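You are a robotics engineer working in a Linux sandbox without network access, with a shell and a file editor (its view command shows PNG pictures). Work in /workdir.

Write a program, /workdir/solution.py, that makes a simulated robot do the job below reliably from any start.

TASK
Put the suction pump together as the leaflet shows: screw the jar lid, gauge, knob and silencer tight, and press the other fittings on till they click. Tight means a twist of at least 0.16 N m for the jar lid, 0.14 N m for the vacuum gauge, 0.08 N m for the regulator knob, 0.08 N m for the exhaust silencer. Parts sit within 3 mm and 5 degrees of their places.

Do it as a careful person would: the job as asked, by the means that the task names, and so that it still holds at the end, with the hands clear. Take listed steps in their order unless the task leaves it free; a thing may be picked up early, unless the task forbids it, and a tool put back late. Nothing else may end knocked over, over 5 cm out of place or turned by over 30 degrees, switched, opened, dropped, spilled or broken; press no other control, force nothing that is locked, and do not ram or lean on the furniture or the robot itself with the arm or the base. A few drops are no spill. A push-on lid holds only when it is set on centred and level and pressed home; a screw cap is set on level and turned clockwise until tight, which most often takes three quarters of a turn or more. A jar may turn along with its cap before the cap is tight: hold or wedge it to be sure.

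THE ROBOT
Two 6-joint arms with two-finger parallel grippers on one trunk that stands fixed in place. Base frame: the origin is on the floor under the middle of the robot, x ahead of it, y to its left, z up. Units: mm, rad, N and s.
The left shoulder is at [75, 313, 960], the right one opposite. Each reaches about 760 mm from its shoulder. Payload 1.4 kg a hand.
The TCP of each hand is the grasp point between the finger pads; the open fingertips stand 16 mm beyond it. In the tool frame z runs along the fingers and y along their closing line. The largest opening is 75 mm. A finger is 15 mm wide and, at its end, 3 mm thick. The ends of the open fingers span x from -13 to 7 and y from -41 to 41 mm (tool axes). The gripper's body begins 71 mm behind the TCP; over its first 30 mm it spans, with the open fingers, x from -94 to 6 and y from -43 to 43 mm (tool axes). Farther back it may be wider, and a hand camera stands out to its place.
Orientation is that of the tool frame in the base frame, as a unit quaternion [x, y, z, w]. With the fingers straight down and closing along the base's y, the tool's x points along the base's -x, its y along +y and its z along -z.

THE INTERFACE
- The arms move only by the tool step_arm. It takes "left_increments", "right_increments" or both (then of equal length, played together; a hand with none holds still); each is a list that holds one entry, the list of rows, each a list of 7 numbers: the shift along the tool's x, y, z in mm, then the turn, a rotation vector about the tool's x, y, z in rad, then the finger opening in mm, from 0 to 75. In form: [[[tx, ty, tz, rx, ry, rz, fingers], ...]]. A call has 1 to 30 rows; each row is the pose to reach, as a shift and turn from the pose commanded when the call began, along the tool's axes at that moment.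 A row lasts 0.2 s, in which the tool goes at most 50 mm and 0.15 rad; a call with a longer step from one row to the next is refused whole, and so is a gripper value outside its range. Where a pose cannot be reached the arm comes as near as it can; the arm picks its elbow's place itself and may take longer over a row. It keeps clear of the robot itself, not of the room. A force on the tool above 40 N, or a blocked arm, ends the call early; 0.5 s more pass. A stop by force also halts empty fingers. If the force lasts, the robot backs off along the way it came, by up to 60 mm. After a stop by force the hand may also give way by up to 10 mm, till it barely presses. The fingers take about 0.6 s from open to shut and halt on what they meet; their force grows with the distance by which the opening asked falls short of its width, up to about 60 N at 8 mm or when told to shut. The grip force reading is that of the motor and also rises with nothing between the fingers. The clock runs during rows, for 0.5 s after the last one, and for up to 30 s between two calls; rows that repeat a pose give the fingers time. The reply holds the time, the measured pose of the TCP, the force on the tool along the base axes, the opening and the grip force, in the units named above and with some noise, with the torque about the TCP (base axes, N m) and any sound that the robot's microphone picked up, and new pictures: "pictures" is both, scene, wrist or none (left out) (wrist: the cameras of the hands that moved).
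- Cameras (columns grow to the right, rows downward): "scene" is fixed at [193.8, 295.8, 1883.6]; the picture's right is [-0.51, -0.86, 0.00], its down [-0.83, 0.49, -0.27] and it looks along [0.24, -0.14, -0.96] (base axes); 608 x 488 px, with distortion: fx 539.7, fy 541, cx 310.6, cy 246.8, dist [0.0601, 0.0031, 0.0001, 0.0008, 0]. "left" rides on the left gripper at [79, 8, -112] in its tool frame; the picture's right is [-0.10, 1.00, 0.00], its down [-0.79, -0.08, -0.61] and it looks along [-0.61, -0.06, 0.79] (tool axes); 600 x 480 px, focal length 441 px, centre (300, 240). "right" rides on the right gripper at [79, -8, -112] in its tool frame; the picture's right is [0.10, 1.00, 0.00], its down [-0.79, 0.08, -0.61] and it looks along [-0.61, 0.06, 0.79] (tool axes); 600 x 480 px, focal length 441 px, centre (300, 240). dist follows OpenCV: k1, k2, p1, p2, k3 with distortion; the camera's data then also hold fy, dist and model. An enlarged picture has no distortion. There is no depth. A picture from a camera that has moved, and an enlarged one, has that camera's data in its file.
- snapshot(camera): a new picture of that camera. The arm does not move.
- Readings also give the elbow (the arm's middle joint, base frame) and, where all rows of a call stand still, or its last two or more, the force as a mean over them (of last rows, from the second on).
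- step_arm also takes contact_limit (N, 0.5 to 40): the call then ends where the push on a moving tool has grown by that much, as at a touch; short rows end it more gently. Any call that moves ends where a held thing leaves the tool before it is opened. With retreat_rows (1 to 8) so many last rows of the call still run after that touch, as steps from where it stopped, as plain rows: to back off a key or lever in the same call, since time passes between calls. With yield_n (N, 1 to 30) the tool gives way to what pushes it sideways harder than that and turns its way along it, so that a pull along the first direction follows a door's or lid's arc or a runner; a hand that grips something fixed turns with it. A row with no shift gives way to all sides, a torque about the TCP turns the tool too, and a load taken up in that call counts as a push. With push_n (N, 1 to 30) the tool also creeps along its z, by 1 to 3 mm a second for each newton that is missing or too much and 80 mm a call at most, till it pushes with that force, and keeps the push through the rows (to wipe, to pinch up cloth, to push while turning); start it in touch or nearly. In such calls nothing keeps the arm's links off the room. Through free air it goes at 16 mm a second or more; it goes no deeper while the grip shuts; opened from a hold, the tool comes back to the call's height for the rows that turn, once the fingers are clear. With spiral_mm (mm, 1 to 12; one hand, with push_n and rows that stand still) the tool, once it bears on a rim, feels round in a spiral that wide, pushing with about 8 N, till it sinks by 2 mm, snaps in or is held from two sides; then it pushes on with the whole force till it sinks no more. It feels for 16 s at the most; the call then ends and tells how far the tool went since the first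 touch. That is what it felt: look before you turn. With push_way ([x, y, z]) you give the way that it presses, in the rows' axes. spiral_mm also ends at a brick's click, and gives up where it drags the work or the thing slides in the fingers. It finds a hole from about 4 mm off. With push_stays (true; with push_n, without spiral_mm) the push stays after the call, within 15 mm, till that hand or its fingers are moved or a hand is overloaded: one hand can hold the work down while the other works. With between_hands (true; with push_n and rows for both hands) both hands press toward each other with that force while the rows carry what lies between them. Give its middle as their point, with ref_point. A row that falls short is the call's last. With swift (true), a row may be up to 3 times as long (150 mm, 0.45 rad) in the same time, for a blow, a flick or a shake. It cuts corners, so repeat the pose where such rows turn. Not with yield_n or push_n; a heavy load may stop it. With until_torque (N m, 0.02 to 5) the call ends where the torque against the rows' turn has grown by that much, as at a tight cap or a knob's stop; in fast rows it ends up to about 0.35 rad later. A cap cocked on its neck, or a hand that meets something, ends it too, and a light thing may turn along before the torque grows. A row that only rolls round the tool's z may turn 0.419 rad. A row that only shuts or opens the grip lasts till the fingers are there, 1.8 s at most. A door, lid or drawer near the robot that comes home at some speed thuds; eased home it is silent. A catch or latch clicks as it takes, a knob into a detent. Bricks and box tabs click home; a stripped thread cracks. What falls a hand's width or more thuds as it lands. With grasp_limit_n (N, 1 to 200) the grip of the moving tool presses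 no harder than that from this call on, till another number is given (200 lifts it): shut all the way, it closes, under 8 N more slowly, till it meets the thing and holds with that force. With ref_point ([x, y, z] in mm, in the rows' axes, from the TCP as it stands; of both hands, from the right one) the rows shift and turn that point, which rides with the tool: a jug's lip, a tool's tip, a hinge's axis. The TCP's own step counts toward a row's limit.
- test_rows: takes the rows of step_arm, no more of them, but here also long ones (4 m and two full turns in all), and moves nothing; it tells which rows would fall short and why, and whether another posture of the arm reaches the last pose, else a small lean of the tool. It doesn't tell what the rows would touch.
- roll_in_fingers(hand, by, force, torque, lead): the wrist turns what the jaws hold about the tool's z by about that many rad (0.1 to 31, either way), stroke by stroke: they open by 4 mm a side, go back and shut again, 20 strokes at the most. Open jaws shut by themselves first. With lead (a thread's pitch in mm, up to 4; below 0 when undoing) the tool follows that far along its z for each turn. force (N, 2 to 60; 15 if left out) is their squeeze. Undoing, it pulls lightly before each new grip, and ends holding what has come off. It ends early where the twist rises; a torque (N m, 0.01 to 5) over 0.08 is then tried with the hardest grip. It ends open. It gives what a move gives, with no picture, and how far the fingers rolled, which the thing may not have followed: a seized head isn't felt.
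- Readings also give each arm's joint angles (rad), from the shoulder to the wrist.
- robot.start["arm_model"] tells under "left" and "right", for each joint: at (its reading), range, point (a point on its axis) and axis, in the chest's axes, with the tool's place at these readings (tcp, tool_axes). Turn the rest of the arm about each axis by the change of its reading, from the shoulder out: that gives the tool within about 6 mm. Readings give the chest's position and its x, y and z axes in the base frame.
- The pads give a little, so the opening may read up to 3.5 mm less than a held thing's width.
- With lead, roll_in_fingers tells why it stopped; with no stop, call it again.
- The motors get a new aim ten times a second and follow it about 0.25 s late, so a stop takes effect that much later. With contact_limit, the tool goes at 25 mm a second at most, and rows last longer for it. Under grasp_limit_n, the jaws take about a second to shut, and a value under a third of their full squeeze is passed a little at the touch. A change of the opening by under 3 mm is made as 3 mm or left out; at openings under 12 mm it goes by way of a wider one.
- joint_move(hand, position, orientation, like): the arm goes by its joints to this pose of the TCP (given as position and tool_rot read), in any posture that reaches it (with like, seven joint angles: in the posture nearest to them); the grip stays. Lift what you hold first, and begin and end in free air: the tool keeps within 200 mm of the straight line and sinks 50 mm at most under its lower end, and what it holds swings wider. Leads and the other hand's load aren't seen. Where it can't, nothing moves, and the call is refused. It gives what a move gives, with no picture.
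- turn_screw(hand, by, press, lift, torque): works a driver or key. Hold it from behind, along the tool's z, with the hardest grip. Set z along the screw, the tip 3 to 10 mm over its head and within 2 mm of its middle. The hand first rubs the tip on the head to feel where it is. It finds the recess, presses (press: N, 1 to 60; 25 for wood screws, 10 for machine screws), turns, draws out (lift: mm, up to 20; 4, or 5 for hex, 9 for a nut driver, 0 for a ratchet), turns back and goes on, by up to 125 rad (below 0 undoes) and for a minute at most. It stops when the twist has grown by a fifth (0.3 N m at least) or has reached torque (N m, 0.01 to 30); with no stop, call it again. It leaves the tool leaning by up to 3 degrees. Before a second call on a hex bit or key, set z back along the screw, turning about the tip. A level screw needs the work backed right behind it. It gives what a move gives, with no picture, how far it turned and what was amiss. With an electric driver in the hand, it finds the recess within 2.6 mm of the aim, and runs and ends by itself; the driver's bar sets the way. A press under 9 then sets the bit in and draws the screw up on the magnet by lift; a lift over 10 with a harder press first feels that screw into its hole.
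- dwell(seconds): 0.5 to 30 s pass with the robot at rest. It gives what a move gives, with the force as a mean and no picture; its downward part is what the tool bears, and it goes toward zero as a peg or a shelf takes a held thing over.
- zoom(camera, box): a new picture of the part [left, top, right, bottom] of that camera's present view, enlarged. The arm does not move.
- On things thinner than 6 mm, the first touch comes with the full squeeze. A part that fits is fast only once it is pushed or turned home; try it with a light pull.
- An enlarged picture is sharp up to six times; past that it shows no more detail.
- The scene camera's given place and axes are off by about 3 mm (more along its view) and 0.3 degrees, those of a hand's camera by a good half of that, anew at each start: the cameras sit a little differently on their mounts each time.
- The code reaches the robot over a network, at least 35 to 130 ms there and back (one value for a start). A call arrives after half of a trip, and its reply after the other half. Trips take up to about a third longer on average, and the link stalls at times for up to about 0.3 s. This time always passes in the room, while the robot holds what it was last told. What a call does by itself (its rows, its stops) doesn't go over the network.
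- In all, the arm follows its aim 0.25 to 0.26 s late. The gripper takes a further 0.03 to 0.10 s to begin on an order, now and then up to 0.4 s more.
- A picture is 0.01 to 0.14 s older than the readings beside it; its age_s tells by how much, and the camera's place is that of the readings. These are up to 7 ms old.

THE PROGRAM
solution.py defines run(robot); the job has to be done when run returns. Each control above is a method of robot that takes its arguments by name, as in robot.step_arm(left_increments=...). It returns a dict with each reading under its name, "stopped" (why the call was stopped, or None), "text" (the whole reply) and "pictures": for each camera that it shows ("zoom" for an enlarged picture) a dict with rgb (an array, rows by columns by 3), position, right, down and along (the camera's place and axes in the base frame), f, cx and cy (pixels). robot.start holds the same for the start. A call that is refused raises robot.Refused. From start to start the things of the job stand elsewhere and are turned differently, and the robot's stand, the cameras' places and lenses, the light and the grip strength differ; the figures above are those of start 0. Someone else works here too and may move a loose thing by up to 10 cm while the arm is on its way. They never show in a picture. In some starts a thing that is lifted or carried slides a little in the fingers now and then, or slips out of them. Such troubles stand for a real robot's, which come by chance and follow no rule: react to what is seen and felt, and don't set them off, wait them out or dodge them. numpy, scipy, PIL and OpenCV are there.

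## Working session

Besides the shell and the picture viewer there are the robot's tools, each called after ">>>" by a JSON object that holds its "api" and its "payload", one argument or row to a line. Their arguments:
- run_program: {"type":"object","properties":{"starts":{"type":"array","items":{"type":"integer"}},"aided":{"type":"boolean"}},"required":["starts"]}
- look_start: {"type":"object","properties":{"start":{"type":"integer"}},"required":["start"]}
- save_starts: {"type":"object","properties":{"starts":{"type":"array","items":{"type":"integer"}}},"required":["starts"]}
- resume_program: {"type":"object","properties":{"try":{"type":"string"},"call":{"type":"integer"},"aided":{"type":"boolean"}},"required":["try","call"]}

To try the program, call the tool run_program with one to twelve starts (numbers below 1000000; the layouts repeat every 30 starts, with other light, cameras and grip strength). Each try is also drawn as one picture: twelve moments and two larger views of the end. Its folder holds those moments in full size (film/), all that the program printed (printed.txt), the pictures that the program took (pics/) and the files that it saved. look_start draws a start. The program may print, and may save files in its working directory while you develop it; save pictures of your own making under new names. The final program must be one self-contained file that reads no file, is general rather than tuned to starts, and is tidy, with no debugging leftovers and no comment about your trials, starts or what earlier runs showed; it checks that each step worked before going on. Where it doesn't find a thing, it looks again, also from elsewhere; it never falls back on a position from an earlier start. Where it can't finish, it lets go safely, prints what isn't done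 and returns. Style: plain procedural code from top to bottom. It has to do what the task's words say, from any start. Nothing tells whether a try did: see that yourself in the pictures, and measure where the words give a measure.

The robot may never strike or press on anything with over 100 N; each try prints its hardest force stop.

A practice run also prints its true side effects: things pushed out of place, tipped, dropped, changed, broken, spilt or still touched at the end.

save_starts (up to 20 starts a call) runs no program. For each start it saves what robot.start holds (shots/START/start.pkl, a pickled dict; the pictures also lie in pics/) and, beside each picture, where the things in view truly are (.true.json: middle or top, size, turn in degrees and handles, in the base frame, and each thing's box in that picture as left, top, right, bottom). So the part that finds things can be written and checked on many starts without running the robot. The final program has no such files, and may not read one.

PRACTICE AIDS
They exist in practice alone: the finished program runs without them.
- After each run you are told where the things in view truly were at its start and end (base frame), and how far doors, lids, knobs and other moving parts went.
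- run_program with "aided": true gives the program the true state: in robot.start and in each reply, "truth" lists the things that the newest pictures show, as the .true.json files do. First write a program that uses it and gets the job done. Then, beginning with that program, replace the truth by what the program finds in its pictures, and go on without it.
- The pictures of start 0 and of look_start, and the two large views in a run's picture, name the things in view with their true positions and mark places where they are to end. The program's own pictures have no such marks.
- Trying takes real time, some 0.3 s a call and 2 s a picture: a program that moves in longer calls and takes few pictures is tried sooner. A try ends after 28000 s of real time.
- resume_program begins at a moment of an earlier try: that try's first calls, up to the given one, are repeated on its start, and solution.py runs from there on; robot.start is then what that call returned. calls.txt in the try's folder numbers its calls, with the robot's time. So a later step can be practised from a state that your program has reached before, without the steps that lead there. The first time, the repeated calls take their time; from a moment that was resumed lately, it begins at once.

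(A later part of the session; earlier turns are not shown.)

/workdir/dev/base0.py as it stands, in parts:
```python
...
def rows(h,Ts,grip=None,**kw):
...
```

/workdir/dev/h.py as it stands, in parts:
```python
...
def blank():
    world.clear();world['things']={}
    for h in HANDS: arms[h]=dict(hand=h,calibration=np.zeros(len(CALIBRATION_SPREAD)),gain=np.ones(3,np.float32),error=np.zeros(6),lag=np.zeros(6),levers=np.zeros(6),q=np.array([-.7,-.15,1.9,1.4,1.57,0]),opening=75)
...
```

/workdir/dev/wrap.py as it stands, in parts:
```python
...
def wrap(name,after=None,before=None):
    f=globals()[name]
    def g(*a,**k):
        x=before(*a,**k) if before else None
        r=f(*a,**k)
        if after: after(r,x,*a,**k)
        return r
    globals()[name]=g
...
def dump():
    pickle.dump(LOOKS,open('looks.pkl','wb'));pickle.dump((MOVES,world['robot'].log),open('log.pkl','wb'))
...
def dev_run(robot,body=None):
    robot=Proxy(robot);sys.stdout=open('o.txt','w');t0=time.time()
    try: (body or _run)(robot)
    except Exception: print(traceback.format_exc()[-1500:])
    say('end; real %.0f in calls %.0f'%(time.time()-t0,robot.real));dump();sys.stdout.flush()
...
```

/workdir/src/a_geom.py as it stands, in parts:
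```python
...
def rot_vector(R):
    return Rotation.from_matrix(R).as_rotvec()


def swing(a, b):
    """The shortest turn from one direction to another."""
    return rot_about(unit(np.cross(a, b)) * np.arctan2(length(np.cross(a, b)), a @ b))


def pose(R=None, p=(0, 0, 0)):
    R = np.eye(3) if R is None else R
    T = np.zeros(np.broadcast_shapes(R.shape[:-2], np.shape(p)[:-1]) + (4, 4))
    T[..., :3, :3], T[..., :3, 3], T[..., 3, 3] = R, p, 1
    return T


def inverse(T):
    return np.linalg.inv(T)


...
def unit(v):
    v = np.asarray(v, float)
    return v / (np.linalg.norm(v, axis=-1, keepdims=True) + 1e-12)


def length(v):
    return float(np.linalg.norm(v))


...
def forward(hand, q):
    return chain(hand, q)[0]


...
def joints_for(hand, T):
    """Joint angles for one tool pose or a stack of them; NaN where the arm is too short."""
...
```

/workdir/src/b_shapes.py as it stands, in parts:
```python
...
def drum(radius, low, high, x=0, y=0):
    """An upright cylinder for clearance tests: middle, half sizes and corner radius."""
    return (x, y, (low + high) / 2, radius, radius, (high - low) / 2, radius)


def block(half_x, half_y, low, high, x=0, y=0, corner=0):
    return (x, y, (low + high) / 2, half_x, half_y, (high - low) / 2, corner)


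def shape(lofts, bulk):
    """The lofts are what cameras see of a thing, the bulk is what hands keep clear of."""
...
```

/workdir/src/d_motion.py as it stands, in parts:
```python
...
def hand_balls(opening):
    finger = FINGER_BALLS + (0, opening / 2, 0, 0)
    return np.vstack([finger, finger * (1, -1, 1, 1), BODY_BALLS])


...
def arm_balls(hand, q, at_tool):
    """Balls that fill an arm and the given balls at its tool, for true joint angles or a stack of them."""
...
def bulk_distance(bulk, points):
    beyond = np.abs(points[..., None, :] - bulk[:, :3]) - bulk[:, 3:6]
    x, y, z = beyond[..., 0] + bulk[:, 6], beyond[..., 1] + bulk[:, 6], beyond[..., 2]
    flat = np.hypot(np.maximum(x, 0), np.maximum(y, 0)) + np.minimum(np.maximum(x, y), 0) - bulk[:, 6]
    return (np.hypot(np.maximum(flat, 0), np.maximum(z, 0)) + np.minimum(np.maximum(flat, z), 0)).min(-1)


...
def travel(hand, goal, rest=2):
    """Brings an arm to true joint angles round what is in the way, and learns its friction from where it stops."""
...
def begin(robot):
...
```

View /workdir/v/a.png

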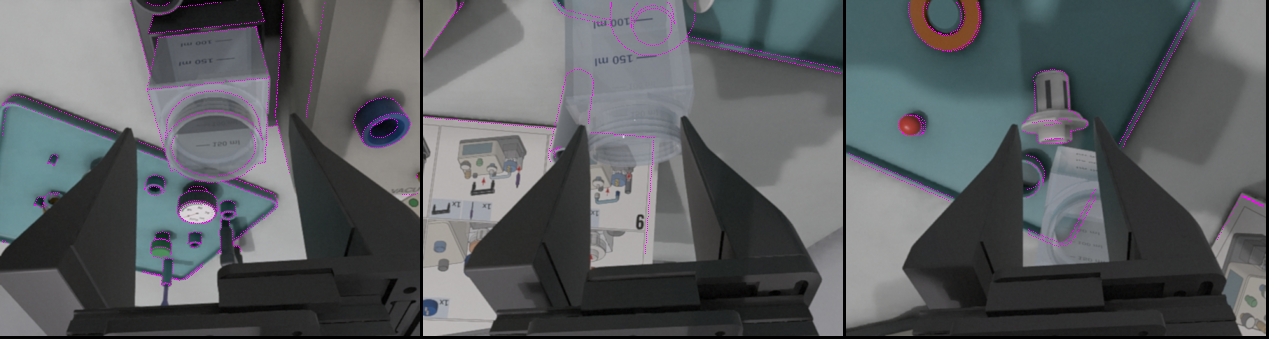

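```bash
cd /workdir && sed -n '/#608 ==/,$p' runs/026_start7/o.txt | grep -v "trim \|commanded pose is now\|== .* \(None\|left\|right\)" | cut -c6-110 | head -135
```

```text
#610 look r pump 0.71/321 held 0.51/157 d[1 1 1] tilt 0/1 e5
#612 look r pump 0.67/350 held 0.55/156 d[1 1 0] tilt 0/1 e4
#616 lead_in True [0.5 1.3 6.4] F [ 2. -1.  2.]
#617 turn False 45/45 Mz 0.06 grip 31.7
#619 bear 0 [ 1.6 -0.7  3.1] 0.7deg F [ 1.  0. -2.]
#621 == silencer pump
#621 strokes left 0 180
#624 look l pump 0.72/427 d[ 0 -1  1] tilt 0/0 e2
#627 turn False 180/180 Mz 0.05 grip 53.2
#631 turn False 180/180 Mz 0.01 grip 52.7
#635 turn False 180/180 Mz 0.06 grip 52.8
#641 turn True 144/180 Mz 0.07 grip 53.2
#647 turn True 6/180 Mz 0.09 grip 52.6
#650 look l pump 0.73/438 d[ 0 -1  4] tilt 0/0 e4
at silencer 0.68 [ 0.5  0.5 -1.5] 0.5
#650 grasp right 0 30 0 None
#652 TEXT right hand out of reach, approached as far as the arm can: row 11 (row 11: the arm would meet t
#653 look r pump 0.00/0 d[ 3 -3  0] tilt 0/0 e4
#659 took 26.6 0.38/149 d[-1  1  0] tilt 0/0
#662 look r pump 0.68/206 held 0.24/142 d[0 0 0] tilt 1/1 e2
#664 look r pump 0.67/188 held 0.35/138 d[0 0 0] tilt 1/1 e3
#669 lead_in False [ 5.9 -1.4 11.6] F [1. 1. 4.]
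#671 look r pump 0.64/175 held 0.18/113 d[-1  0  0] tilt 1/1 e4
#676 lead_in False [ 2.6  0.3 12.5] F [0. 1. 1.]
#678 look r pump 0.62/185 held 0.27/133 d[-1  0  1] tilt 1/1 e4
#682 lead_in True [ 1.2 -1.   9.5] F [-1.  2.  6.]
#683 turn False 44/45 Mz 0.01 grip 27.1
#685 bear 0 [ 1.9 -1.4 10.1] 0.4deg F [1. 4. 2.]
#687 == knob pump
#687 strokes left 0 180
#690 look l pump 0.58/269 d[-1  0 -5] tilt 0/0 e1
#693 turn False 180/180 Mz 0.04 grip 42.0
#697 turn False 180/180 Mz 0.03 grip 42.5
#701 turn False 180/180 Mz 0.07 grip 41.9
#705 turn False 180/180 Mz 0.06 grip 42.3
#709 turn False 180/180 Mz 0.07 grip 40.9
#713 turn False 180/180 Mz 0.04 grip 42.1
#717 turn False 180/180 Mz 0.02 grip 42.0
#721 turn False 180/180 Mz 0.04 grip 42.1
#725 turn False 180/180 Mz 0.04 grip 41.5
#729 turn False 180/180 Mz 0.03 grip 41.8
#733 turn False 180/180 Mz 0.04 grip 41.4
#739 turn True 148/180 Mz -0.04 grip 41.5
#745 turn True 1/180 Mz -0.01 grip 42.2
#748 look l pump 0.53/224 d[-1  0  4] tilt 0/0 e1
at knob 0.56 [-0.4  0.5 -0.1] 0.2
#748 grasp right 0 10 4 None
#751 look r pump 0.00/0 d[ 4 -3  0] tilt 0/0 e1
#753 took 42.9 0.62/265 d[1 1 0] tilt 0/0
#757 == gauge MISSING
#822 == gauge MISSING
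#880 == gauge MISSING
#938 == gauge MISSING
#996 == gauge MISSING
#1054 == gauge MISSING
#1112 == gauge MISSING
#1170 == gauge MISSING
#1228 == gauge MISSING
#1286 == gauge MISSING
#1344 == gauge MISSING
#1402 == gauge MISSING
#1460 == gauge MISSING
#1518 == gauge MISSING
#1576 grasp left 1 30 0 None
#1578 look l pump 0.56/181 d[2 2 0] tilt 0/0 e4
#1581 took 26.3 0.53/99 d[-1  1  0] tilt 0/0
#1584 look l pump 0.00/0 held 0.66/84 d[1 1 0] tilt 1/1 e3
#1586 look l pump 0.70/50 held 0.51/89 d[1 0 0] tilt 1/2 e4
#1591 lead_in True [-0.1  0.2  7.5] F [ 3. -2.  4.]
#1593 bear 6 [-0.9  0.2  6. ] 0.2deg F [-0.  1.  3.]
#1594 bear 14 [-2.4  0.2  1.2] 0.8deg F [-1.  1. 10.]
#1595 TEXT heard: snap
#1595 bear 22 [-3.8  0.9 -6.5] 1.6deg F [-0.  1. 18.]
#1596 bear 0 [-0.9  0.1 -2.4] 0.7deg F [ 0. -1.  6.]
#1598 == elbow lid
#1599 look l pump 0.66/57 d[ 0 -1  0] tilt 0/0 e4
at elbow 0.5 [ 0.4  0.6 -0.3] 1.5
#1599 grasp right 0 30 1 None
#1602 look r pump 0.70/215 d[22 37  3] tilt 0/44 e3
r: it isn't where it was
#1602 == filter MISSING
#1610 grasp right 0 30 22 None
#1612 look r pump 0.00/0 d[ 3  1 -1] tilt 45/44 e4
#1617 took 9.6 0.41/246 d[ 1  1 -1] tilt 44/44
#1620 look r pump 0.61/240 held 0.48/286 d[-1 -1  1] tilt 4/4 e3
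#1622 look r pump 0.58/250 held 0.41/286 d[-1 -1  1] tilt 2/2 e5
#1627 lead_in False [-0.2 -0.9 10.8] F [0. 0. 1.]
#1629 look r pump 0.60/225 held 0.46/285 d[-1 -1  1] tilt 1/2 e2
#1633 lead_in False [-1.1  0.1 10.3] F [-0.  1.  2.]
#1635 look r pump 0.63/248 held 0.46/282 d[-1  0  1] tilt 0/1 e3
#1638 lead_in False [-1.1 -0.5 12. ] F [ 0. -0.  3.]
#1640 look r pump 0.62/243 held 0.45/283 d[ 0 -1  1] tilt 1/1 e2
#1645 lead_in False [ 0.9  0.6 10.3] F [1. 1. 4.]
#1647 look r pump 0.62/263 held 0.40/282 d[-1 -1  1] tilt 2/2 e3
#1652 lead_in False [-0.7  0.5 10.1] F [3. 3. 4.]
#1654 look r pump 0.64/234 held 0.40/280 d[-1 -1  1] tilt 0/0 e3
#1657 lead_in False [ 1.  -0.7 11.3] F [-2. -2.  2.]
#1659 look r pump 0.63/234 held 0.44/286 d[-1 -1  1] tilt 1/2 e3
#1664 lead_in False [ 1.5 -0.4 10.9] F [3. 2. 4.]
r: it doesn't go in
#1667 look r pump 0.61/229 held 0.47/286 d[-1 -1  0] tilt 3/3 e5
#1669 look r pump 0.60/235 held 0.42/294 d[-1  0  1] tilt 1/1 e4
#1674 lead_in True [ 0.5 -0.4  7.9] F [-4. -4.  0.]
#1676 bear 6 [ 0.1 -1.1  8.2] 0.6deg F [1. 1. 3.]
#1677 bear 14 [-1.8 -4.   2.8] 0.2deg F [ 0.  1. 12.]
#1678 TEXT heard: snap
#1678 bear 22 [-3.8 -7.4 -5.5] 1.2deg F [-1.  0. 18.]
#1679 bear 0 [ 0.1 -2.  -0.5] 0.3deg F [1. 3. 5.]
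#1681 == filter pump
#1682 look r pump 0.66/228 d[ 0 -1  0] tilt 0/0 e5
at filter 0.52 [0.3 0.2 0.7] 0.4
#1682 grasp left 1 30 0 None
#1685 look l pump 0.43/15 d[-1  0  1] tilt 1/0 e3
#1687 took 22.9 0.68/193 d[-1  2  1] tilt 0/0
#1690 look l pump 0.35/52 held 0.31/101 d[ 2 -2 -1] tilt 1/1 e3
#1692 look l pump 0.44/96 held 0.17/15 d[ 2 -2 -1] tilt 1/1 e5
#1697 lead_in True [ 1.6 -1.2 11.5] F [ 2. -2.  0.]
#1699 bear 6 [ 0.2 -0.1  8.7] 0.1deg F [ 1. -1.  2.]
#1700 bear 0 [ 0.9 -0.5  9.3] 0.2deg F [ 0. -0.  0.]
#1702 look l pump 0.53/105 held 0.17/20 d[ 2 -2 -1] tilt 0/1 e4
#1707 lead_in True [ 1.9 -0.6 14.2] F [ 4. -2.  0.]
#1709 bear 6 [-0.1  0.4  9.4] 0.3deg F [ 0. -1.  1.]
#1710 bear 0 [ 0.9 -0.1 10.4] 0.2deg F [ 0. -0. -1.]
#1712 look l pump 0.51/107 held 0.11/24 d[ 1 -2  0] tilt 0/1 e4
#1717 lead_in False [ 2.1 -0.3 19.4] F [0. 0. 2.]
#1719 look l pump 0.44/98 held 0.05/9 d[ 2 -3  0] tilt 1/0 e3
#1724 lead_in True [ 1.9  0.  16.8] F [1. 0. 1.]
#1726 bear 6 [ 0.6  0.8 10.1] 0.1deg F [ 1. -0.  1.]
#1727 bear 0 [ 1.6 -0.2 11.3] 0.2deg F [ 0.  0. -0.]
#1729 look l pump 0.50/110 held 0.09/13 d[ 3 -2  1] tilt 1/1 e4
#1734 lead_in True [ 1.6 -1.2  9.3] F [ 5. -2.  0.]
#1736 bear 6 [ 0.2 -0.4  4.4] 0.2deg F [-1. -0.  1.]
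#1737 bear 0 [ 1.3 -1.   5.5] 0.1deg F [ 0. -0. -1.]
#1739 look l pump 0.49/115 held 0.04/18 d[ 2 -2  2] tilt 0/2 e5
#1743 lead_in True [ 1.3 -1.9 17.6] F [-1.  0.  1.]
```

```bash
cd /workdir && grep -A4 "#753 took" runs/026_start7/o.txt | cut -c1-150; grep "#652 TEXT" runs/026_start7/o.txt;  sed -n '/#1743 lead/,$p' runs/026_start7/o.txt | grep -v "trim \|commanded pose is now\|== .* \(None\|left\|right\)\|MISSING" | cut -c6-110 | head -95
```

```text
1400 #753 took 42.9 0.62/265 d[1 1 0] tilt 0/0
1401 #754 == gauge right
1404 #755 TEXT heard: thud stopped in row 8 (right hand): the held thing left the tool; the commanded pose is now the measured one
gauge: the right arm was stopped in row 8 (right hand): the held thing left the tool; the commanded pose is now the measured one
1406 #757 == gauge MISSING
1168 #652 TEXT right hand out of reach, approached as far as the arm can: row 11 (row 11: the arm would meet the robot's body
#1743 lead_in True [ 1.3 -1.9 17.6] F [-1.  0.  1.]
#1745 bear 6 [ 0.2 -1.2 11.2] 0.3deg F [ 0. -1.  1.]
#1746 bear 0 [ 1.1 -1.6 12.2] 0.2deg F [-1.  1.  0.]
#1748 look l pump 0.43/120 held 0.06/14 d[ 3 -2  2] tilt 0/1 e5
#1753 lead_in True [ 1.  -0.8 17.4] F [ 1. -1.  1.]
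#1755 bear 6 [ 0.5 -0.6 12.5] 0.4deg F [ 0. -1.  1.]
#1756 bear 0 [ 0.9 -1.3 13.6] 0.5deg F [-0. -0. -0.]
er: it doesn't go in
#1759 look l pump 0.53/212 held 0.47/178 d[1 0 0] tilt 0/2 e4
#1763 grasp right 0 63 4 None
#1766 look r pump 0.73/513 d[2 3 0] tilt 0/0 e10
#1768 took 23.3 0.75/152 d[0 0 0] tilt 1/0
#1771 look r pump 0.33/64 held 0.76/132 d[0 0 4] tilt 1/1 e7
#1773 look r pump 0.36/154 held 0.74/132 d[0 0 0] tilt 1/1 e9
#1776 lead_in True [-1.  -0.2 15.4] F [-7. -1.  0.]
#1778 bear 6 [-0.2 -3.4  5.5] 1.0deg F [-0.  2.  1.]
#1779 bear 0 [ 0.2 -2.7  6.5] 0.9deg F [-4.  0. -1.]
#1781 look r pump 0.40/140 held 0.76/132 d[0 1 0] tilt 0/1 e11
#1786 lead_in True [-0.4  1.8  9. ] F [ 5.  2. -1.]
#1788 bear 6 [-1.3  0.2 -1.8] 0.6deg F [-5.  1.  2.]
#1789 bear 14 [-3.1 -1.2 -5.5] 1.3deg F [ 0. -0. 12.]
#1790 bear 22 [-5.9 -2.5 -9.7] 2.0deg F [ 1. -0. 21.]
#1791 bear 28 [ -8.8  -4.  -17.4] 2.7deg F [-1.  0. 26.]
#1792 bear 0 [-2.1  2.5 -1.2] 0.5deg F [ 1. -1.  5.]
#1794 look r pump 0.32/155 held 0.73/132 d[0 0 0] tilt 0/0 e10
#1799 lead_in False [ 0.8  0.3 20.1] F [-1. -0.  1.]
#1801 look r pump 0.35/146 held 0.74/132 d[0 1 0] tilt 0/1 e9
#1806 lead_in False [ 0.2  0.5 18. ] F [1. 0. 1.]
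#1808 look r pump 0.37/138 held 0.76/132 d[-1  1  0] tilt 0/1 e9
#1811 lead_in True [0.5 0.7 9.8] F [ 4.  1. -1.]
#1813 bear 6 [ 0.7 -1.5 -0.8] 1.2deg F [-2.  2.  2.]
#1814 bear 14 [-1.3 -2.7 -4.7] 1.5deg F [ 2.  0. 14.]
#1815 bear 22 [-5.1 -4.3 -9.8] 2.1deg F [ 2.  0. 23.]
#1816 bear 28 [ -7.4  -5.8 -17.1] 2.8deg F [ 2.  2. 25.]
#1817 bear 0 [-0.1  0.6 -1.2] 1.1deg F [3. 1. 3.]
#1819 look r pump 0.34/157 held 0.77/132 d[ 0 -1  1] tilt 1/0 e9
#1824 lead_in False [ 1.3 -0.6 19.9] F [-4.  0.  1.]
#1826 look r pump 0.40/144 held 0.74/132 d[0 1 1] tilt 1/1 e9
#1831 lead_in True [-1.2  2.   8.9] F [-6. -2.  0.]
#1833 bear 6 [ 0.4 -1.5 -0.8] 1.2deg F [-4. -0.  1.]
#1834 bear 0 [ 0.9 -0.5  0.3] 1.2deg F [-0.  0. -1.]
er: it doesn't go in
#1837 look r pump 0.50/111 held 0.77/131 d[ 0 -1  0] tilt 2/1 e9
#1839 look r pump 0.47/115 held 0.79/132 d[ 0 -1  0] tilt 1/1 e7
#1843 lead_in False [ 1.7 -0.2 22.4] F [ 0. -1.  1.]
#1845 look r pump 0.47/145 held 0.79/131 d[ 0 -1  0] tilt 1/1 e8
#1848 lead_in False [ 1.4 -0.1 21.1] F [-3. -2.  2.]
#1850 look r pump 0.48/139 held 0.77/131 d[ 0 -1  0] tilt 0/1 e10
#1854 lead_in False [ 0.3 -0.6 20.4] F [ 0. -1.  1.]
#1856 look r pump 0.47/147 held 0.78/132 d[ 0 -1  0] tilt 0/1 e8
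#1861 lead_in False [ 0.1 -0.3 19.6] F [-5. -3.  4.]
#1863 look r pump 0.51/137 held 0.78/131 d[ 0 -1  0] tilt 1/1 e10
#1868 lead_in False [ 0.3  0.3 21.7] F [ 1. -1.  1.]
#1870 look r pump 0.49/142 held 0.77/132 d[ 0 -1  0] tilt 1/1 e10
#1875 lead_in False [ 0.2 -1.6 18.8] F [-3. -2.  3.]
#1877 look r pump 0.50/148 held 0.78/131 d[ 0 -1  0] tilt 1/1 e10
#1881 lead_in False [ 2.1  1.5 23.4] F [-1. -2.  1.]
er: it doesn't go in
#1884 look r pump 0.48/77 held 0.76/131 d[0 0 2] tilt 1/1 e8
#1886 look r pump 0.45/149 held 0.72/132 d[-1  1  1] tilt 0/1 e8
#1891 lead_in False [-0.6  0.7 20.5] F [-2. -1. -0.]
#1893 look r pump 0.45/138 held 0.72/132 d[-1  1  0] tilt 0/1 e7
#1897 lead_in False [-0.3  1.  19.1] F [ 1. -1.  1.]
#1899 look r pump 0.37/150 held 0.75/132 d[0 0 0] tilt 0/1 e9
#1904 lead_in True [ 0.  -0.9 16. ] F [-3. -1.  1.]
#1906 bear 6 [ 1.2 -4.   4.1] 1.4deg F [2. 3. 2.]
#1907 bear 14 [ 0.2 -6.1 -4.9] 2.6deg F [ 2.  1. 14.]
#1908 bear 22 [-3.5 -7.5 -9.9] 2.8deg F [ 2.  0. 21.]
#1909 bear 0 [ 1.8 -2.2 -0.8] 2.3deg F [2. 0. 3.]
#1911 look r pump 0.42/140 held 0.75/131 d[0 1 0] tilt 0/1 e8
#1916 lead_in True [-0.1  0.  16.1] F [-2. -0.  0.]
#1918 bear 6 [-0.4 -1.7 10.2] 1.1deg F [-0.  1.  1.]
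#1919 bear 0 [ 0.3 -0.5 11.6] 1.1deg F [2. 1. 0.]
#1921 look r pump 0.37/148 held 0.72/131 d[0 0 0] tilt 1/1 e7
#1926 lead_in True [-0.1 -0.6 16.5] F [2. 0. 1.]
#1928 bear 6 [ 0.2 -3.   8.6] 1.3deg F [3. 4. 1.]
#1929 bear 0 [ 1.2 -1.8  9.1] 1.5deg F [-0. -0.  0.]
#1931 look r pump 0.37/139 held 0.73/132 d[0 0 0] tilt 0/1 e8
#1934 lead_in False [ 0.   1.1 19.7] F [-0. -0.  1.]
#1936 look r pump 0.41/142 held 0.75/132 d[ 1 -1  0] tilt 0/1 e8
#1941 lead_in True [-0.2 -0.  15.5] F [-4. -2.  1.]
#1943 bear 6 [ 0.9 -3.9  8. ] 0.9deg F [0. 1. 2.]
#1944 bear 14 [-0.7 -6.  -4.3] 2.5deg F [ 0.  1. 13.]
#1945 bear 22 [-3.9 -7.3 -9.3] 3.1deg F [-1.  0. 21.]
#1946 bear 0 [ 1.  -1.3  0.1] 1.9deg F [-0. -0.  2.]
er: it doesn't go in
#1949 look r pump 0.46/85 held 0.78/132 d[-1 -1  0] tilt 1/1 e7
#1951 look r pump 0.44/67 held 0.78/131 d[ 1 -2  0] tilt 0/1 e4
#1955 lead_in False [ 2.2  0.9 23.1] F [-1. -1.  2.]
#1957 look r pump 0.50/141 held 0.80/132 d[1 0 0] tilt 1/1 e11
#1962 lead_in False [ 3.1  1.9 24.3] F [-0.  1.  1.]
#1964 look r pump 0.52/132 held 0.77/132 d[ 1 -1  1] tilt 1/2 e11
#1968 lead_in False [ 0.4 -0.6 20. ] F [ 0. -1.  1.]
#1970 look r pump 0.53/134 held 0.79/132 d[ 0 -1  1] tilt 0/1 e11
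#1974 lead_in False [ 1.   1.7 22.2] F [-3. -3.  2.]
```

```bash
cd /workdir && sed -n '/== pipe/,$p' runs/026_start7/o.txt | grep -v "trim \|MISSING" | cut -c1-150 | head -70; python - <<'EOF'
exec(open('/workdir/dev/h.py').read())
M,L=pickle.load(open('/workdir/runs/026_start7/log.pkl','rb'))
def path(n,h):
    c0=[m for m in M if m['n']<n and m['hand']==h][-1]['c'];rows=np.array(L[n-1][1][h+'_increments'][0])
    T=forward(h,c0)@pose(Rotation.from_rotvec(rows[:,3:6]).as_matrix(),rows[:,:3]);return T
print(path(755,'right')[:,:3,3].round().astype(int).tolist(),L[754][2]['right_position'])
print(L[651][2]['text'].splitlines()[:3]);T=path(652,'right')[8:13];print(T[:,:3,3].round(),joints_for('right',T))
for n in range(750,1600):
    for t in L[n][2].get('truth',[]):
        if t['name']=='vacuum gauge': print(n,t['centre'],t['tilt']);break
    else: continue
    if n>760: break
EOF
```

```text
3857 #2392 == pipe None
3857 #2392 grasp right 0 0 0 set down
3861 #2394 look r pump 0.00/0 d[ 0 -1  0] tilt 3/3 e1
3865 #2396 took 11.1 0.37/195 d[-1  0  0] tilt 3/3
3867 #2397 == pipe right
3872 #2399 look r pump 0.00/0 held 0.62/143 d[ 1 -1  2] tilt 96/96 e0
3877 #2401 look l pump 0.00/0 d[1 0 2] tilt 96/96 e0
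3884 #2406 took 15.2 0.52/122 d[ 3 -2  2] tilt 96/96
3887 #2408 == pipe left
3894 #2411 look l pump 0.00/0 held 0.59/104 d[ 4 -1  1] tilt 92/92 e0
3903 #2414 look r pump 0.00/0 d[ 5 -2  1] tilt 92/92 e0
3909 #2419 took 11.1 0.68/155 d[0 0 2] tilt 92/92
3912 #2421 == pipe right
3922 #2424 look r pump 0.00/0 held 0.63/175 d[-1 -1 -1] tilt 1/1 e6
3924 #2426 look r pump 0.29/4 held 0.55/177 d[-2 -1 -1] tilt 1/0 e6
3930 #2430 lead_in True [-1.5 -0.5 10.3] F [-4. -3. -0.]
3932 #2432 bear 6 [-2.7 -1.3  7.1] 0.2deg F [0. 0. 2.]
3933 #2433 bear 14 [-5.5 -3.3 -3.8] 1.4deg F [ 3.  2. 12.]
3935 #2434 TEXT heard: snap
3935 #2434 bear 22 [-6.9 -4.7 -9.4] 2.1deg F [ 1. -1. 19.]
3937 #2435 bear 0 [-2.4 -0.6 -2.6] 0.5deg F [2. 2. 4.]
3940 #2437 == pipe pump
3940 #2438 look r pump 0.61/15 d[-1 -1 -1] tilt 0/0 e5
   seat pipe 0.67 [-0.6 -0.5  0.2] 0.4
3940 #2438 == handle None
3940 #2438 grasp right 0 20 0 None
3944 #2440 look r pump 0.70/155 d[-21  28  15] tilt 3/85 e2
handle: it isn't where it was
4056 #2507 == handle None
4056 #2507 grasp right 1 90 19 hand over
4072 #2509 look r pump 0.00/0 d[ 1  6 -7] tilt 81/85 e2
handle: it has shifted
4072 #2509 == handle None
4072 #2509 grasp right 2 110 18 hand over
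4074 #2511 look r pump 0.00/0 d[ 7  0 -7] tilt 82/85 e7
4081 #2516 took 15.2 0.33/410 d[ 5 -3 -7] tilt 81/85
4082 #2517 == handle right
4092 #2520 look r pump 0.00/0 held 0.61/259 d[-2 -1  2] tilt 75/76 e0
4097 #2522 look l pump 0.64/227 d[-3 -1  2] tilt 75/76 e7
4105 #2528 took 17.8 0.69/167 d[ 0  0 -2] tilt 79/76
4108 #2530 == handle left
handle: no free way for the right arm
4108 #2530 == handle left
handle: no free way for the right arm
4108 #2530 == handle left
handle: no free way for the right arm
4108 #2530 == handle left
handle: no free way for the right arm
4108 #2530 == handle left
handle: no free way for the right arm
4108 #2530 == handle left
handle: no free way for the right arm
4108 #2530 == handle left
handle: no free way for the right arm
4108 #2530 == handle left
handle: no free way for the right arm
4108 #2530 == handle left
handle: no free way for the right arm
4108 #2530 == handle left
handle: no free way for the right arm
4108 #2530 == handle left
handle: no free way for the right arm
handle: there is no free place for it
Not fitted: cage, ball, gasket, gauge, holster, wand, handle
4150 #2533 end; real 4836 in calls 4333Traceback (most recent call last):
  File "<stdin>", line 6, in <module>
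  File "<stdin>", line 4, in path
KeyError: 'right_increments'
```

```bash
cd /workdir && python - <<'EOF'
exec(open('/workdir/dev/h.py').read())
M,L=pickle.load(open('/workdir/runs/026_start7/log.pkl','rb'))
off=2533-len(L);print(off)
def path(n,h):
    c0=[m for m in M if m['n']<n and m['hand']==h][-1]['c'];rows=np.array(L[n-1-off][1][h+'_increments'][0])
    T=forward(h,c0)@pose(Rotation.from_rotvec(rows[:,3:6]).as_matrix(),rows[:,:3]);return T
print(path(755,'right')[:,:3,3].round().astype(int).tolist(),L[754-off][2]['right_position'])
print([l for l in L[651-off][2]['text'].splitlines() if 'reach' in l]);T=path(652,'right')[8:14];print(np.c_[T[:,:3,3].round(),joints_for('right',T)])
for n in range(750,800):
    for t in L[n][2].get('truth',[]):
        if t['name']=='vacuum gauge': print(n,t['centre'],t['tilt'])
last={}
for n,l in enumerate(L):
    for t in l[2].get('truth',[]):
        k=t['name']
        if k in ('carrying handle','bacteria filter','exhaust silencer','suction wand') and k in last and length(np.array(t['centre'])-last[k][1])>10 and last[k][1][2]<820 and t['centre'][2]<820: print(k,last[k],'->',n,t['centre'],t['tilt'])
        last[k]=(n,t['centre'])
EOF
grep -c "out of reach" runs/026*/o.txt
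```

```text
1
[[451, -286, 832], [464, -255, 848], [472, -224, 864], [468, -193, 862], [462, -160, 874], [455, -128, 885], [445, -96, 897], [432, -65, 908], [416, -36, 919], [397, -9, 930], [376, 18, 939], [358, 44, 939], [348, 72, 914], [338, 81, 904], [336, 83, 901], [336, 82, 902], [336, 82, 902]] [438.1, -75.7, 911.2]
["right hand out of reach, approached as far as the arm can: row 11 (row 11: the arm would meet the robot's body; short by 6.0 mm and 0.017 rad)"]
[[ 318.   -335.    812.     -0.16   -0.03    2.63    0.08    1.48   -0.2 ]
 [ 310.   -323.    803.     -0.12   -0.03    2.67    0.03    1.48   -0.2 ]
 [ 304.   -320.    800.     -0.11   -0.03    2.68    0.04    1.48   -0.2 ]
 [ 303.   -320.    800.     -0.11   -0.03    2.68    0.05    1.48   -0.2 ]
 [ 303.   -320.    800.     -0.11   -0.03    2.68    0.05    1.48   -0.2 ]]
750 [439.0, -308.0, 759.0] 0
751 [438.0, -307.0, 759.0] 0
752 [434.0, -307.0, 799.0] 1
753 [473.0, -200.0, 759.0] 180
754 [473.0, -200.0, 759.0] 180
755 [473.0, -200.0, 759.0] 180
756 [473.0, -200.0, 759.0] 180
757 [473.0, -200.0, 759.0] 180
758 [473.0, -200.0, 759.0] 180
759 [473.0, -200.0, 759.0] 180
760 [473.0, -200.0, 759.0] 180
761 [473.0, -200.0, 759.0] 180
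762 [473.0, -200.0, 759.0] 180
763 [473.0, -200.0, 759.0] 180
764 [473.0, -200.0, 759.0] 180
765 [473.0, -200.0, 759.0] 180
766 [473.0, -200.0, 759.0] 180
767 [473.0, -200.0, 759.0] 180
768 [473.0, -200.0, 759.0] 180
769 [473.0, -200.0, 759.0] 180
770 [473.0, -200.0, 759.0] 180
771 [473.0, -200.0, 759.0] 180
772 [473.0, -200.0, 759.0] 180
773 [473.0, -200.0, 759.0] 180
774 [473.0, -200.0, 759.0] 180
775 [473.0, -200.0, 759.0] 180
776 [473.0, -200.0, 759.0] 180
777 [473.0, -200.0, 759.0] 180
778 [473.0, -200.0, 759.0] 180
779 [473.0, -200.0, 759.0] 180
780 [473.0, -200.0, 759.0] 180
781 [473.0, -200.0, 759.0] 180
782 [473.0, -200.0, 759.0] 180
783 [473.0, -200.0, 759.0] 180
784 [473.0, -200.0, 759.0] 180
785 [473.0, -200.0, 759.0] 180
786 [473.0, -200.0, 759.0] 180
787 [473.0, -200.0, 759.0] 180
788 [473.0, -200.0, 759.0] 180
789 [473.0, -200.0, 759.0] 180
790 [473.0, -200.0, 759.0] 180
791 [473.0, -200.0, 759.0] 180
792 [473.0, -200.0, 759.0] 180
793 [473.0, -200.0, 759.0] 180
794 [473.0, -200.0, 759.0] 180
795 [473.0, -200.0, 759.0] 180
796 [473.0, -200.0, 759.0] 180
797 [473.0, -200.0, 759.0] 180
798 [473.0, -200.0, 759.0] 180
799 [473.0, -200.0, 759.0] 180
bacteria filter (263, [451.0, -156.0, 767.0]) -> 264 [463.0, -189.0, 764.0] 44
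bacteria filter (264, [463.0, -189.0, 764.0]) -> 265 [469.0, -179.0, 763.0] 45
bacteria filter (340, [469.0, -179.0, 763.0]) -> 341 [443.0, -193.0, 764.0] 44
carrying handle (389, [546.0, -189.0, 775.0]) -> 390 [565.0, -215.0, 758.0] 85
exhaust silencer (585, [368.0, -188.0, 757.0]) -> 586 [317.0, -229.0, 757.0] 90
exhaust silencer (605, [318.0, -224.0, 756.0]) -> 606 [319.0, -224.0, 798.0] 90
bacteria filter (752, [443.0, -190.0, 764.0]) -> 753 [431.0, -193.0, 764.0] 44
bacteria filter (1615, [434.0, -194.0, 764.0]) -> 1616 [432.0, -194.0, 806.0] 45
carrying handle (2514, [571.0, -221.0, 756.0]) -> 2515 [567.0, -222.0, 789.0] 87
runs/026_start7/o.txt:1
runs/026_start8/o.txt:15
```

View /workdir/runs/026_start7/film.png

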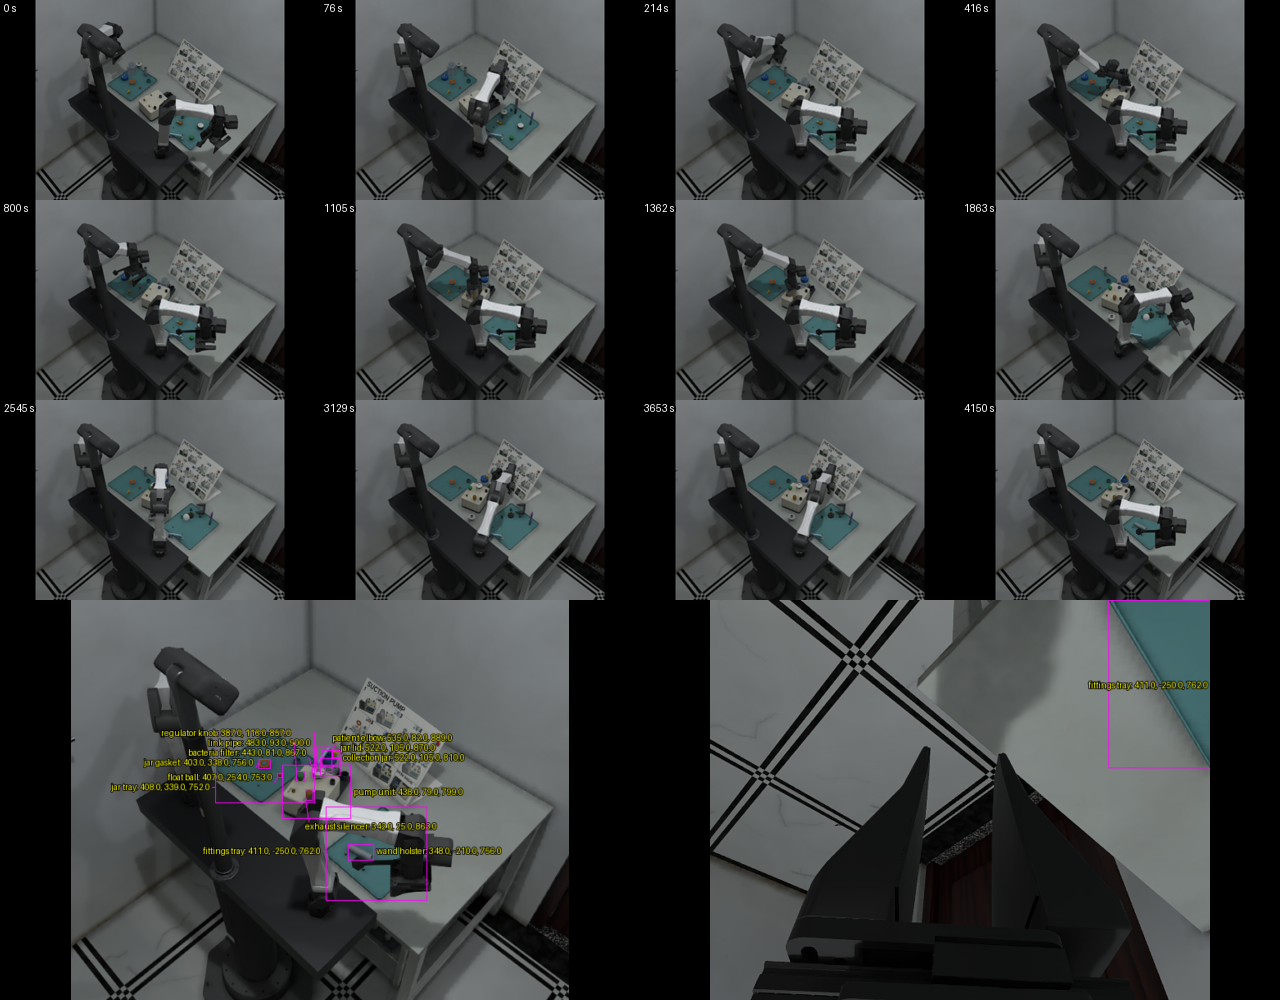

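```bash
cd /workdir
cat > solution.py <<'EOF'
exec(open('/workdir/dev/h.py').read());exec(open('/workdir/dev/wrap.py').read())
def body(robot):
    begin(robot);rng=np.random.default_rng(1);out=[];real=robot.r
    for h in HANDS: travel(h,PARKED,rest=0)
    while len(out)<700:
        h=HANDS[len(out)%2]
        q=rng.uniform((-1.6,-0.9,1.3,-1.5,0.1,-2),(2.0,1.2,3.0,1.5,3,2))
        T=forward(h,q);b=arm_balls(h,q,hand_balls(75))[6:]
        m=(b[:,0]-b[:,3]).min()
        if not 0<m<220 or T[2,3]<745: continue
        s=inverse(forward(h,arms[h]['command']))@T
        try: r=real.test_rows(**{h+'_increments':[[np.r_[s[:3,3],rot_vector(s[:3,:3]),75].tolist()]]})['text']
        except real.Refused as e: r='REFUSED '+str(e)
        out.append((h,q,r))
    pickle.dump(out,open('probe.pkl','wb'))
def run(robot): dev_run(robot,body)
EOF
```

```text
(no output)
```

>>> {"api": "run_program", "payload": {
  "starts": [7],
  "aided": true
}}

```text
start 7: the program ran to its end; ended at 50 s after 704 calls; force stops 0; side effects: none; picture: runs/027_start7/film.png
truly, at the start (base frame, mm): pump unit middle [382.0, 15.0, 799.0], turned 172.0 degrees; collection jar middle [479.0, 422.0, 794.0], turned -65.0 degrees; float cage middle [568.0, 438.0, 764.0], turned -167.0 degrees; float ball middle [407.0, 254.0, 753.0], turned -88.0 degrees; jar gasket middle [403.0, 338.0, 756.0], turned -88.0 degrees; wand holster middle [534.0, 323.0, 786.0], turned 34.0 degrees; jar lid middle [395.0, 418.0, 764.0], turned -88.0 degrees; patient elbow middle [309.0, 274.0, 757.0], turned -88.0 degrees; link pipe middle [263.0, -246.0, 766.0], turned -60.0 degrees; vacuum gauge middle [441.0, -311.0, 759.0], turned -92.0 degrees; regulator knob middle [330.0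, -326.0, 758.0], turned -52.0 degrees; exhaust silencer middle [368.0, -188.0, 757.0], turned 16.0 degrees; carrying handle middle [545.0, -185.0, 775.0], turned 35.0 degrees; jar tray middle [408.0, 339.0, 752.0], turned -88.0 degrees; fittings tray middle [412.0, -254.0, 762.0], turned -92.0 degrees
truly, at the end (base frame, mm): pump unit middle [382.0, 15.0, 799.0], turned 172.0 degrees; collection jar middle [479.0, 422.0, 794.0], turned -65.0 degrees; float cage middle [568.0, 438.0, 764.0], turned -167.0 degrees; float ball middle [407.0, 254.0, 753.0], turned -88.0 degrees; jar gasket middle [403.0, 338.0, 756.0], turned -88.0 degrees; wand holster middle [534.0, 323.0, 786.0], turned 34.0 degrees; suction wand middle [509.0, -342.0, 813.0], turned -92.0 degrees; jar lid middle [395.0, 418.0, 764.0], turned -88.0 degrees; patient elbow middle [309.0, 274.0, 757.0], turned -88.0 degrees; link pipe middle [263.0, -246.0, 766.0], turned -60.0 degrees; vacuum gauge middle [441.0, -311.0, 759.0], turned -92.0 degrees; regulator knob middle [330.0, -326.0, 758.0], turned -52.0 degrees; exhaust silencer middle [368.0, -188.0, 757.0], turned 16.0 degrees; carrying handle middle [545.0, -185.0, 775.0], turned 35.0 degrees; jar tray middle [408.0, 339.0, 752.0], turned -88.0 degrees; fittings tray middle [412.0, -254.0, 762.0], turned -92.0 degrees
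```

```bash
cd /workdir && tail -3 runs/027*/o.txt; python - <<'EOF'
import pickle,re,collections
o=pickle.load(open('/workdir/runs/027_start7/probe.pkl','rb'))
for k,v in collections.Counter(re.sub(r'-?[\d.]+','#',r)[:260] for h,q,r in o).most_common(6): print(v,k)
EOF
```

```text
   7 #4 end; real 81 in calls 4
398 every row is in reach
87 right hand would fall short: row # (row #: joint # at its end (# is at the shoulder); short by # mm and # rad; another posture of the arm reaches the last pose)
71 left hand would fall short: row # (row #: joint # at its end (# is at the shoulder); short by # mm and # rad; another posture of the arm reaches the last pose)
35 right hand would fall short: row # (row #: the arm would meet the robot's body; short by # mm and # rad; no clear posture reaches the last pose from here)
27 left hand would fall short: row # (row #: the arm would meet the robot's body; short by # mm and # rad; no clear posture reaches the last pose from here)
26 left hand would fall short: row # (row #: the arm would meet the robot's body; short by # mm and # rad; no clear posture reaches the last pose from here; it does with the tool turned by [#, #, #] rad about the base axes)
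```

```bash
cd /workdir && cat > dev/body.py <<'EOF'
exec(open('/workdir/dev/h.py').read())
from scipy.optimize import differential_evolution
blank();o=pickle.load(open('/workdir/runs/027_start7/probe.pkl','rb'))
B=[];Y=[];Q=[]
for h,q,r in o:
    y=1 if ("robot's body" in r and 'no clear' in r) else 0 if 'every row' in r else None
    if y is None: continue
    B.append(arm_balls(h,q,hand_balls(75))[4:]);Y.append(y);Q.append(q)
B=np.array(B);Y=np.array(Y);Q=np.array(Q);print(len(Y),Y.sum())
def bulk(p): return np.array([block(p[0],p[1],p[2],p[3]),drum(p[4],0,880),drum(p[5],880,p[6],60,300),drum(p[5],880,p[6],60,-300),drum(40,880,1900)])
keep=np.r_[0:6,6:B.shape[1]-29:6,B.shape[1]-29:B.shape[1]]
def gaps(p): return (bulk_distance(bulk(p),B[:,keep,:3])-B[:,keep,3]).min(1)
def loss(p):
    g=gaps(p);return np.minimum(np.where(Y,np.maximum(g,0),np.maximum(-g,0)),25).sum()
r=differential_evolution(loss,[(80,220),(330,480),(780,890),(870,930),(30,160),(30,120),(940,1100)],seed=0,maxiter=25,popsize=8,polish=False)
g=gaps(r.x);print(r.x.round(),r.fun);print('missed',np.sort(g[Y==1])[-22:].round());print('false',np.sort(g[Y==0])[:12].round())
print(Q[(Y==1)&(g>12)].round(1))
EOF
time python dev/body.py
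```

```text
507 109
[156. 428. 782. 870. 142.  57. 980.] 113.12591240134645
missed [-17. -16. -15. -14. -14. -14. -13.  -9.  -9.  -8.  -8.  -8.  -4.  -3.  -2.   2.   5.   6.   6.   7.   7.   9.]
false [-47. -13. -10.  -8.  -5.  -4.  -3.  -2.  -0.  -0.  -0.   0.]
[]
real	0m27.855s
user	0m22.201s
sys	0m5.830s
```

```bash
cd /workdir && cat > dev/rests.py <<'EOF'
exec(open('/workdir/dev/h.py').read())
rng=np.random.default_rng(0)
for n in PARTS:
    S=SHAPES[n];P=rng.uniform(S['corners'].min(0),S['corners'].max(0),(200000,3));com=P[bulk_distance(S['bulk'],P)<0].mean(0)
    if not KINDS[n]['period']: com[:2]=0
    C=S['corners']-com;res={}
    if n=='ball': continue
    for u in unit(rng.normal(size=(150,3))):
        for s in np.geomspace(0.06,0.002,260):
            c=C[(C@u).argmin()];u=unit(u+s*unit(c-(c@u)*u)*0.5)
        v=np.degrees(rot_vector(swing(u,UP)))[:2] if u[2]>-0.999 else np.array([180.,0])
        if not KINDS[n]['period'] or n=='jar': v=np.array([length(v),0])
        k=tuple((np.round(v/4)*4).astype(int).tolist());res.setdefault(k,[]).append(v)
    print(n,com.round(),[(np.mean(v,0).round().astype(int).tolist(),len(v)) for k,v in sorted(res.items(),key=lambda i:-len(i[1]))[:9]])
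EOF
python dev/rests.py
```

```text
jar [ 0. -0. 47.] [([90, 0], 66), ([90, 0], 62), ([0, 0], 16), ([180, 0], 4), ([63, 0], 1), ([83, 0], 1)]
cage [ 0.  0. 27.] [([71, 0], 97), ([140, 0], 41), ([0, 0], 7), ([180, 0], 5)]
gasket [0. 0. 3.] [([180, 0], 68), ([0, 0], 64), ([90, 0], 11), ([90, 0], 7)]
lid [ 0. -0. 13.] [([0, 0], 38), ([-15, 151], 6), ([0, 152], 6), ([-90, -9], 6), ([-15, -151], 4), ([-86, 26], 4), ([90, 9], 4), ([-1, -152], 4), ([-145, -44], 3)]
silencer [ 0.  0. 21.] [([90, 0], 70), ([90, 0], 63), ([180, 0], 9), ([0, 0], 8)]
knob [ 0.  0. 16.] [([73, 0], 51), ([90, 0], 34), ([90, 0], 22), ([180, 0], 19), ([0, 0], 14), ([125, 0], 10)]
gauge [ 0.  0. 19.] [([54, 0], 49), ([180, 0], 41), ([90, 0], 26), ([90, 0], 26), ([0, 0], 8)]
elbow [ 0. -3. 14.] [([18, 88], 36), ([18, -88], 31), ([0, 0], 10), ([-89, 14], 6), ([-89, -15], 5), ([180, 0], 5), ([-76, -48], 5), ([-16, -89], 4), ([51, -8], 4)]
filter [ 0.  0. 22.] [([44, 0], 60), ([132, 0], 58), ([90, 0], 15), ([90, 0], 15), ([0, 0], 2)]
holster [ 0.  0. 43.] [([90, 0], 84), ([90, 0], 60), ([0, 0], 4), ([180, 0], 2)]
pipe [ 3. -0. 28.] [([95, -1], 51), ([-95, -1], 45), ([0, 0], 10), ([64, -1], 3), ([163, 0], 3), ([-168, 0], 3), ([-100, 0], 2), ([43, -1], 2), ([-145, 0], 2)]
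wand [ 0.  0. 84.] [([90, 0], 75), ([90, 0], 75)]
handle [ 0.  0. 46.] [([-89, 0], 57), ([89, 0], 46), ([180, 0], 4), ([175, -1], 3), ([0, 0], 2), ([-128, 0], 2), ([-135, 0], 2), ([-108, 0], 2), ([156, 0], 2)]
```

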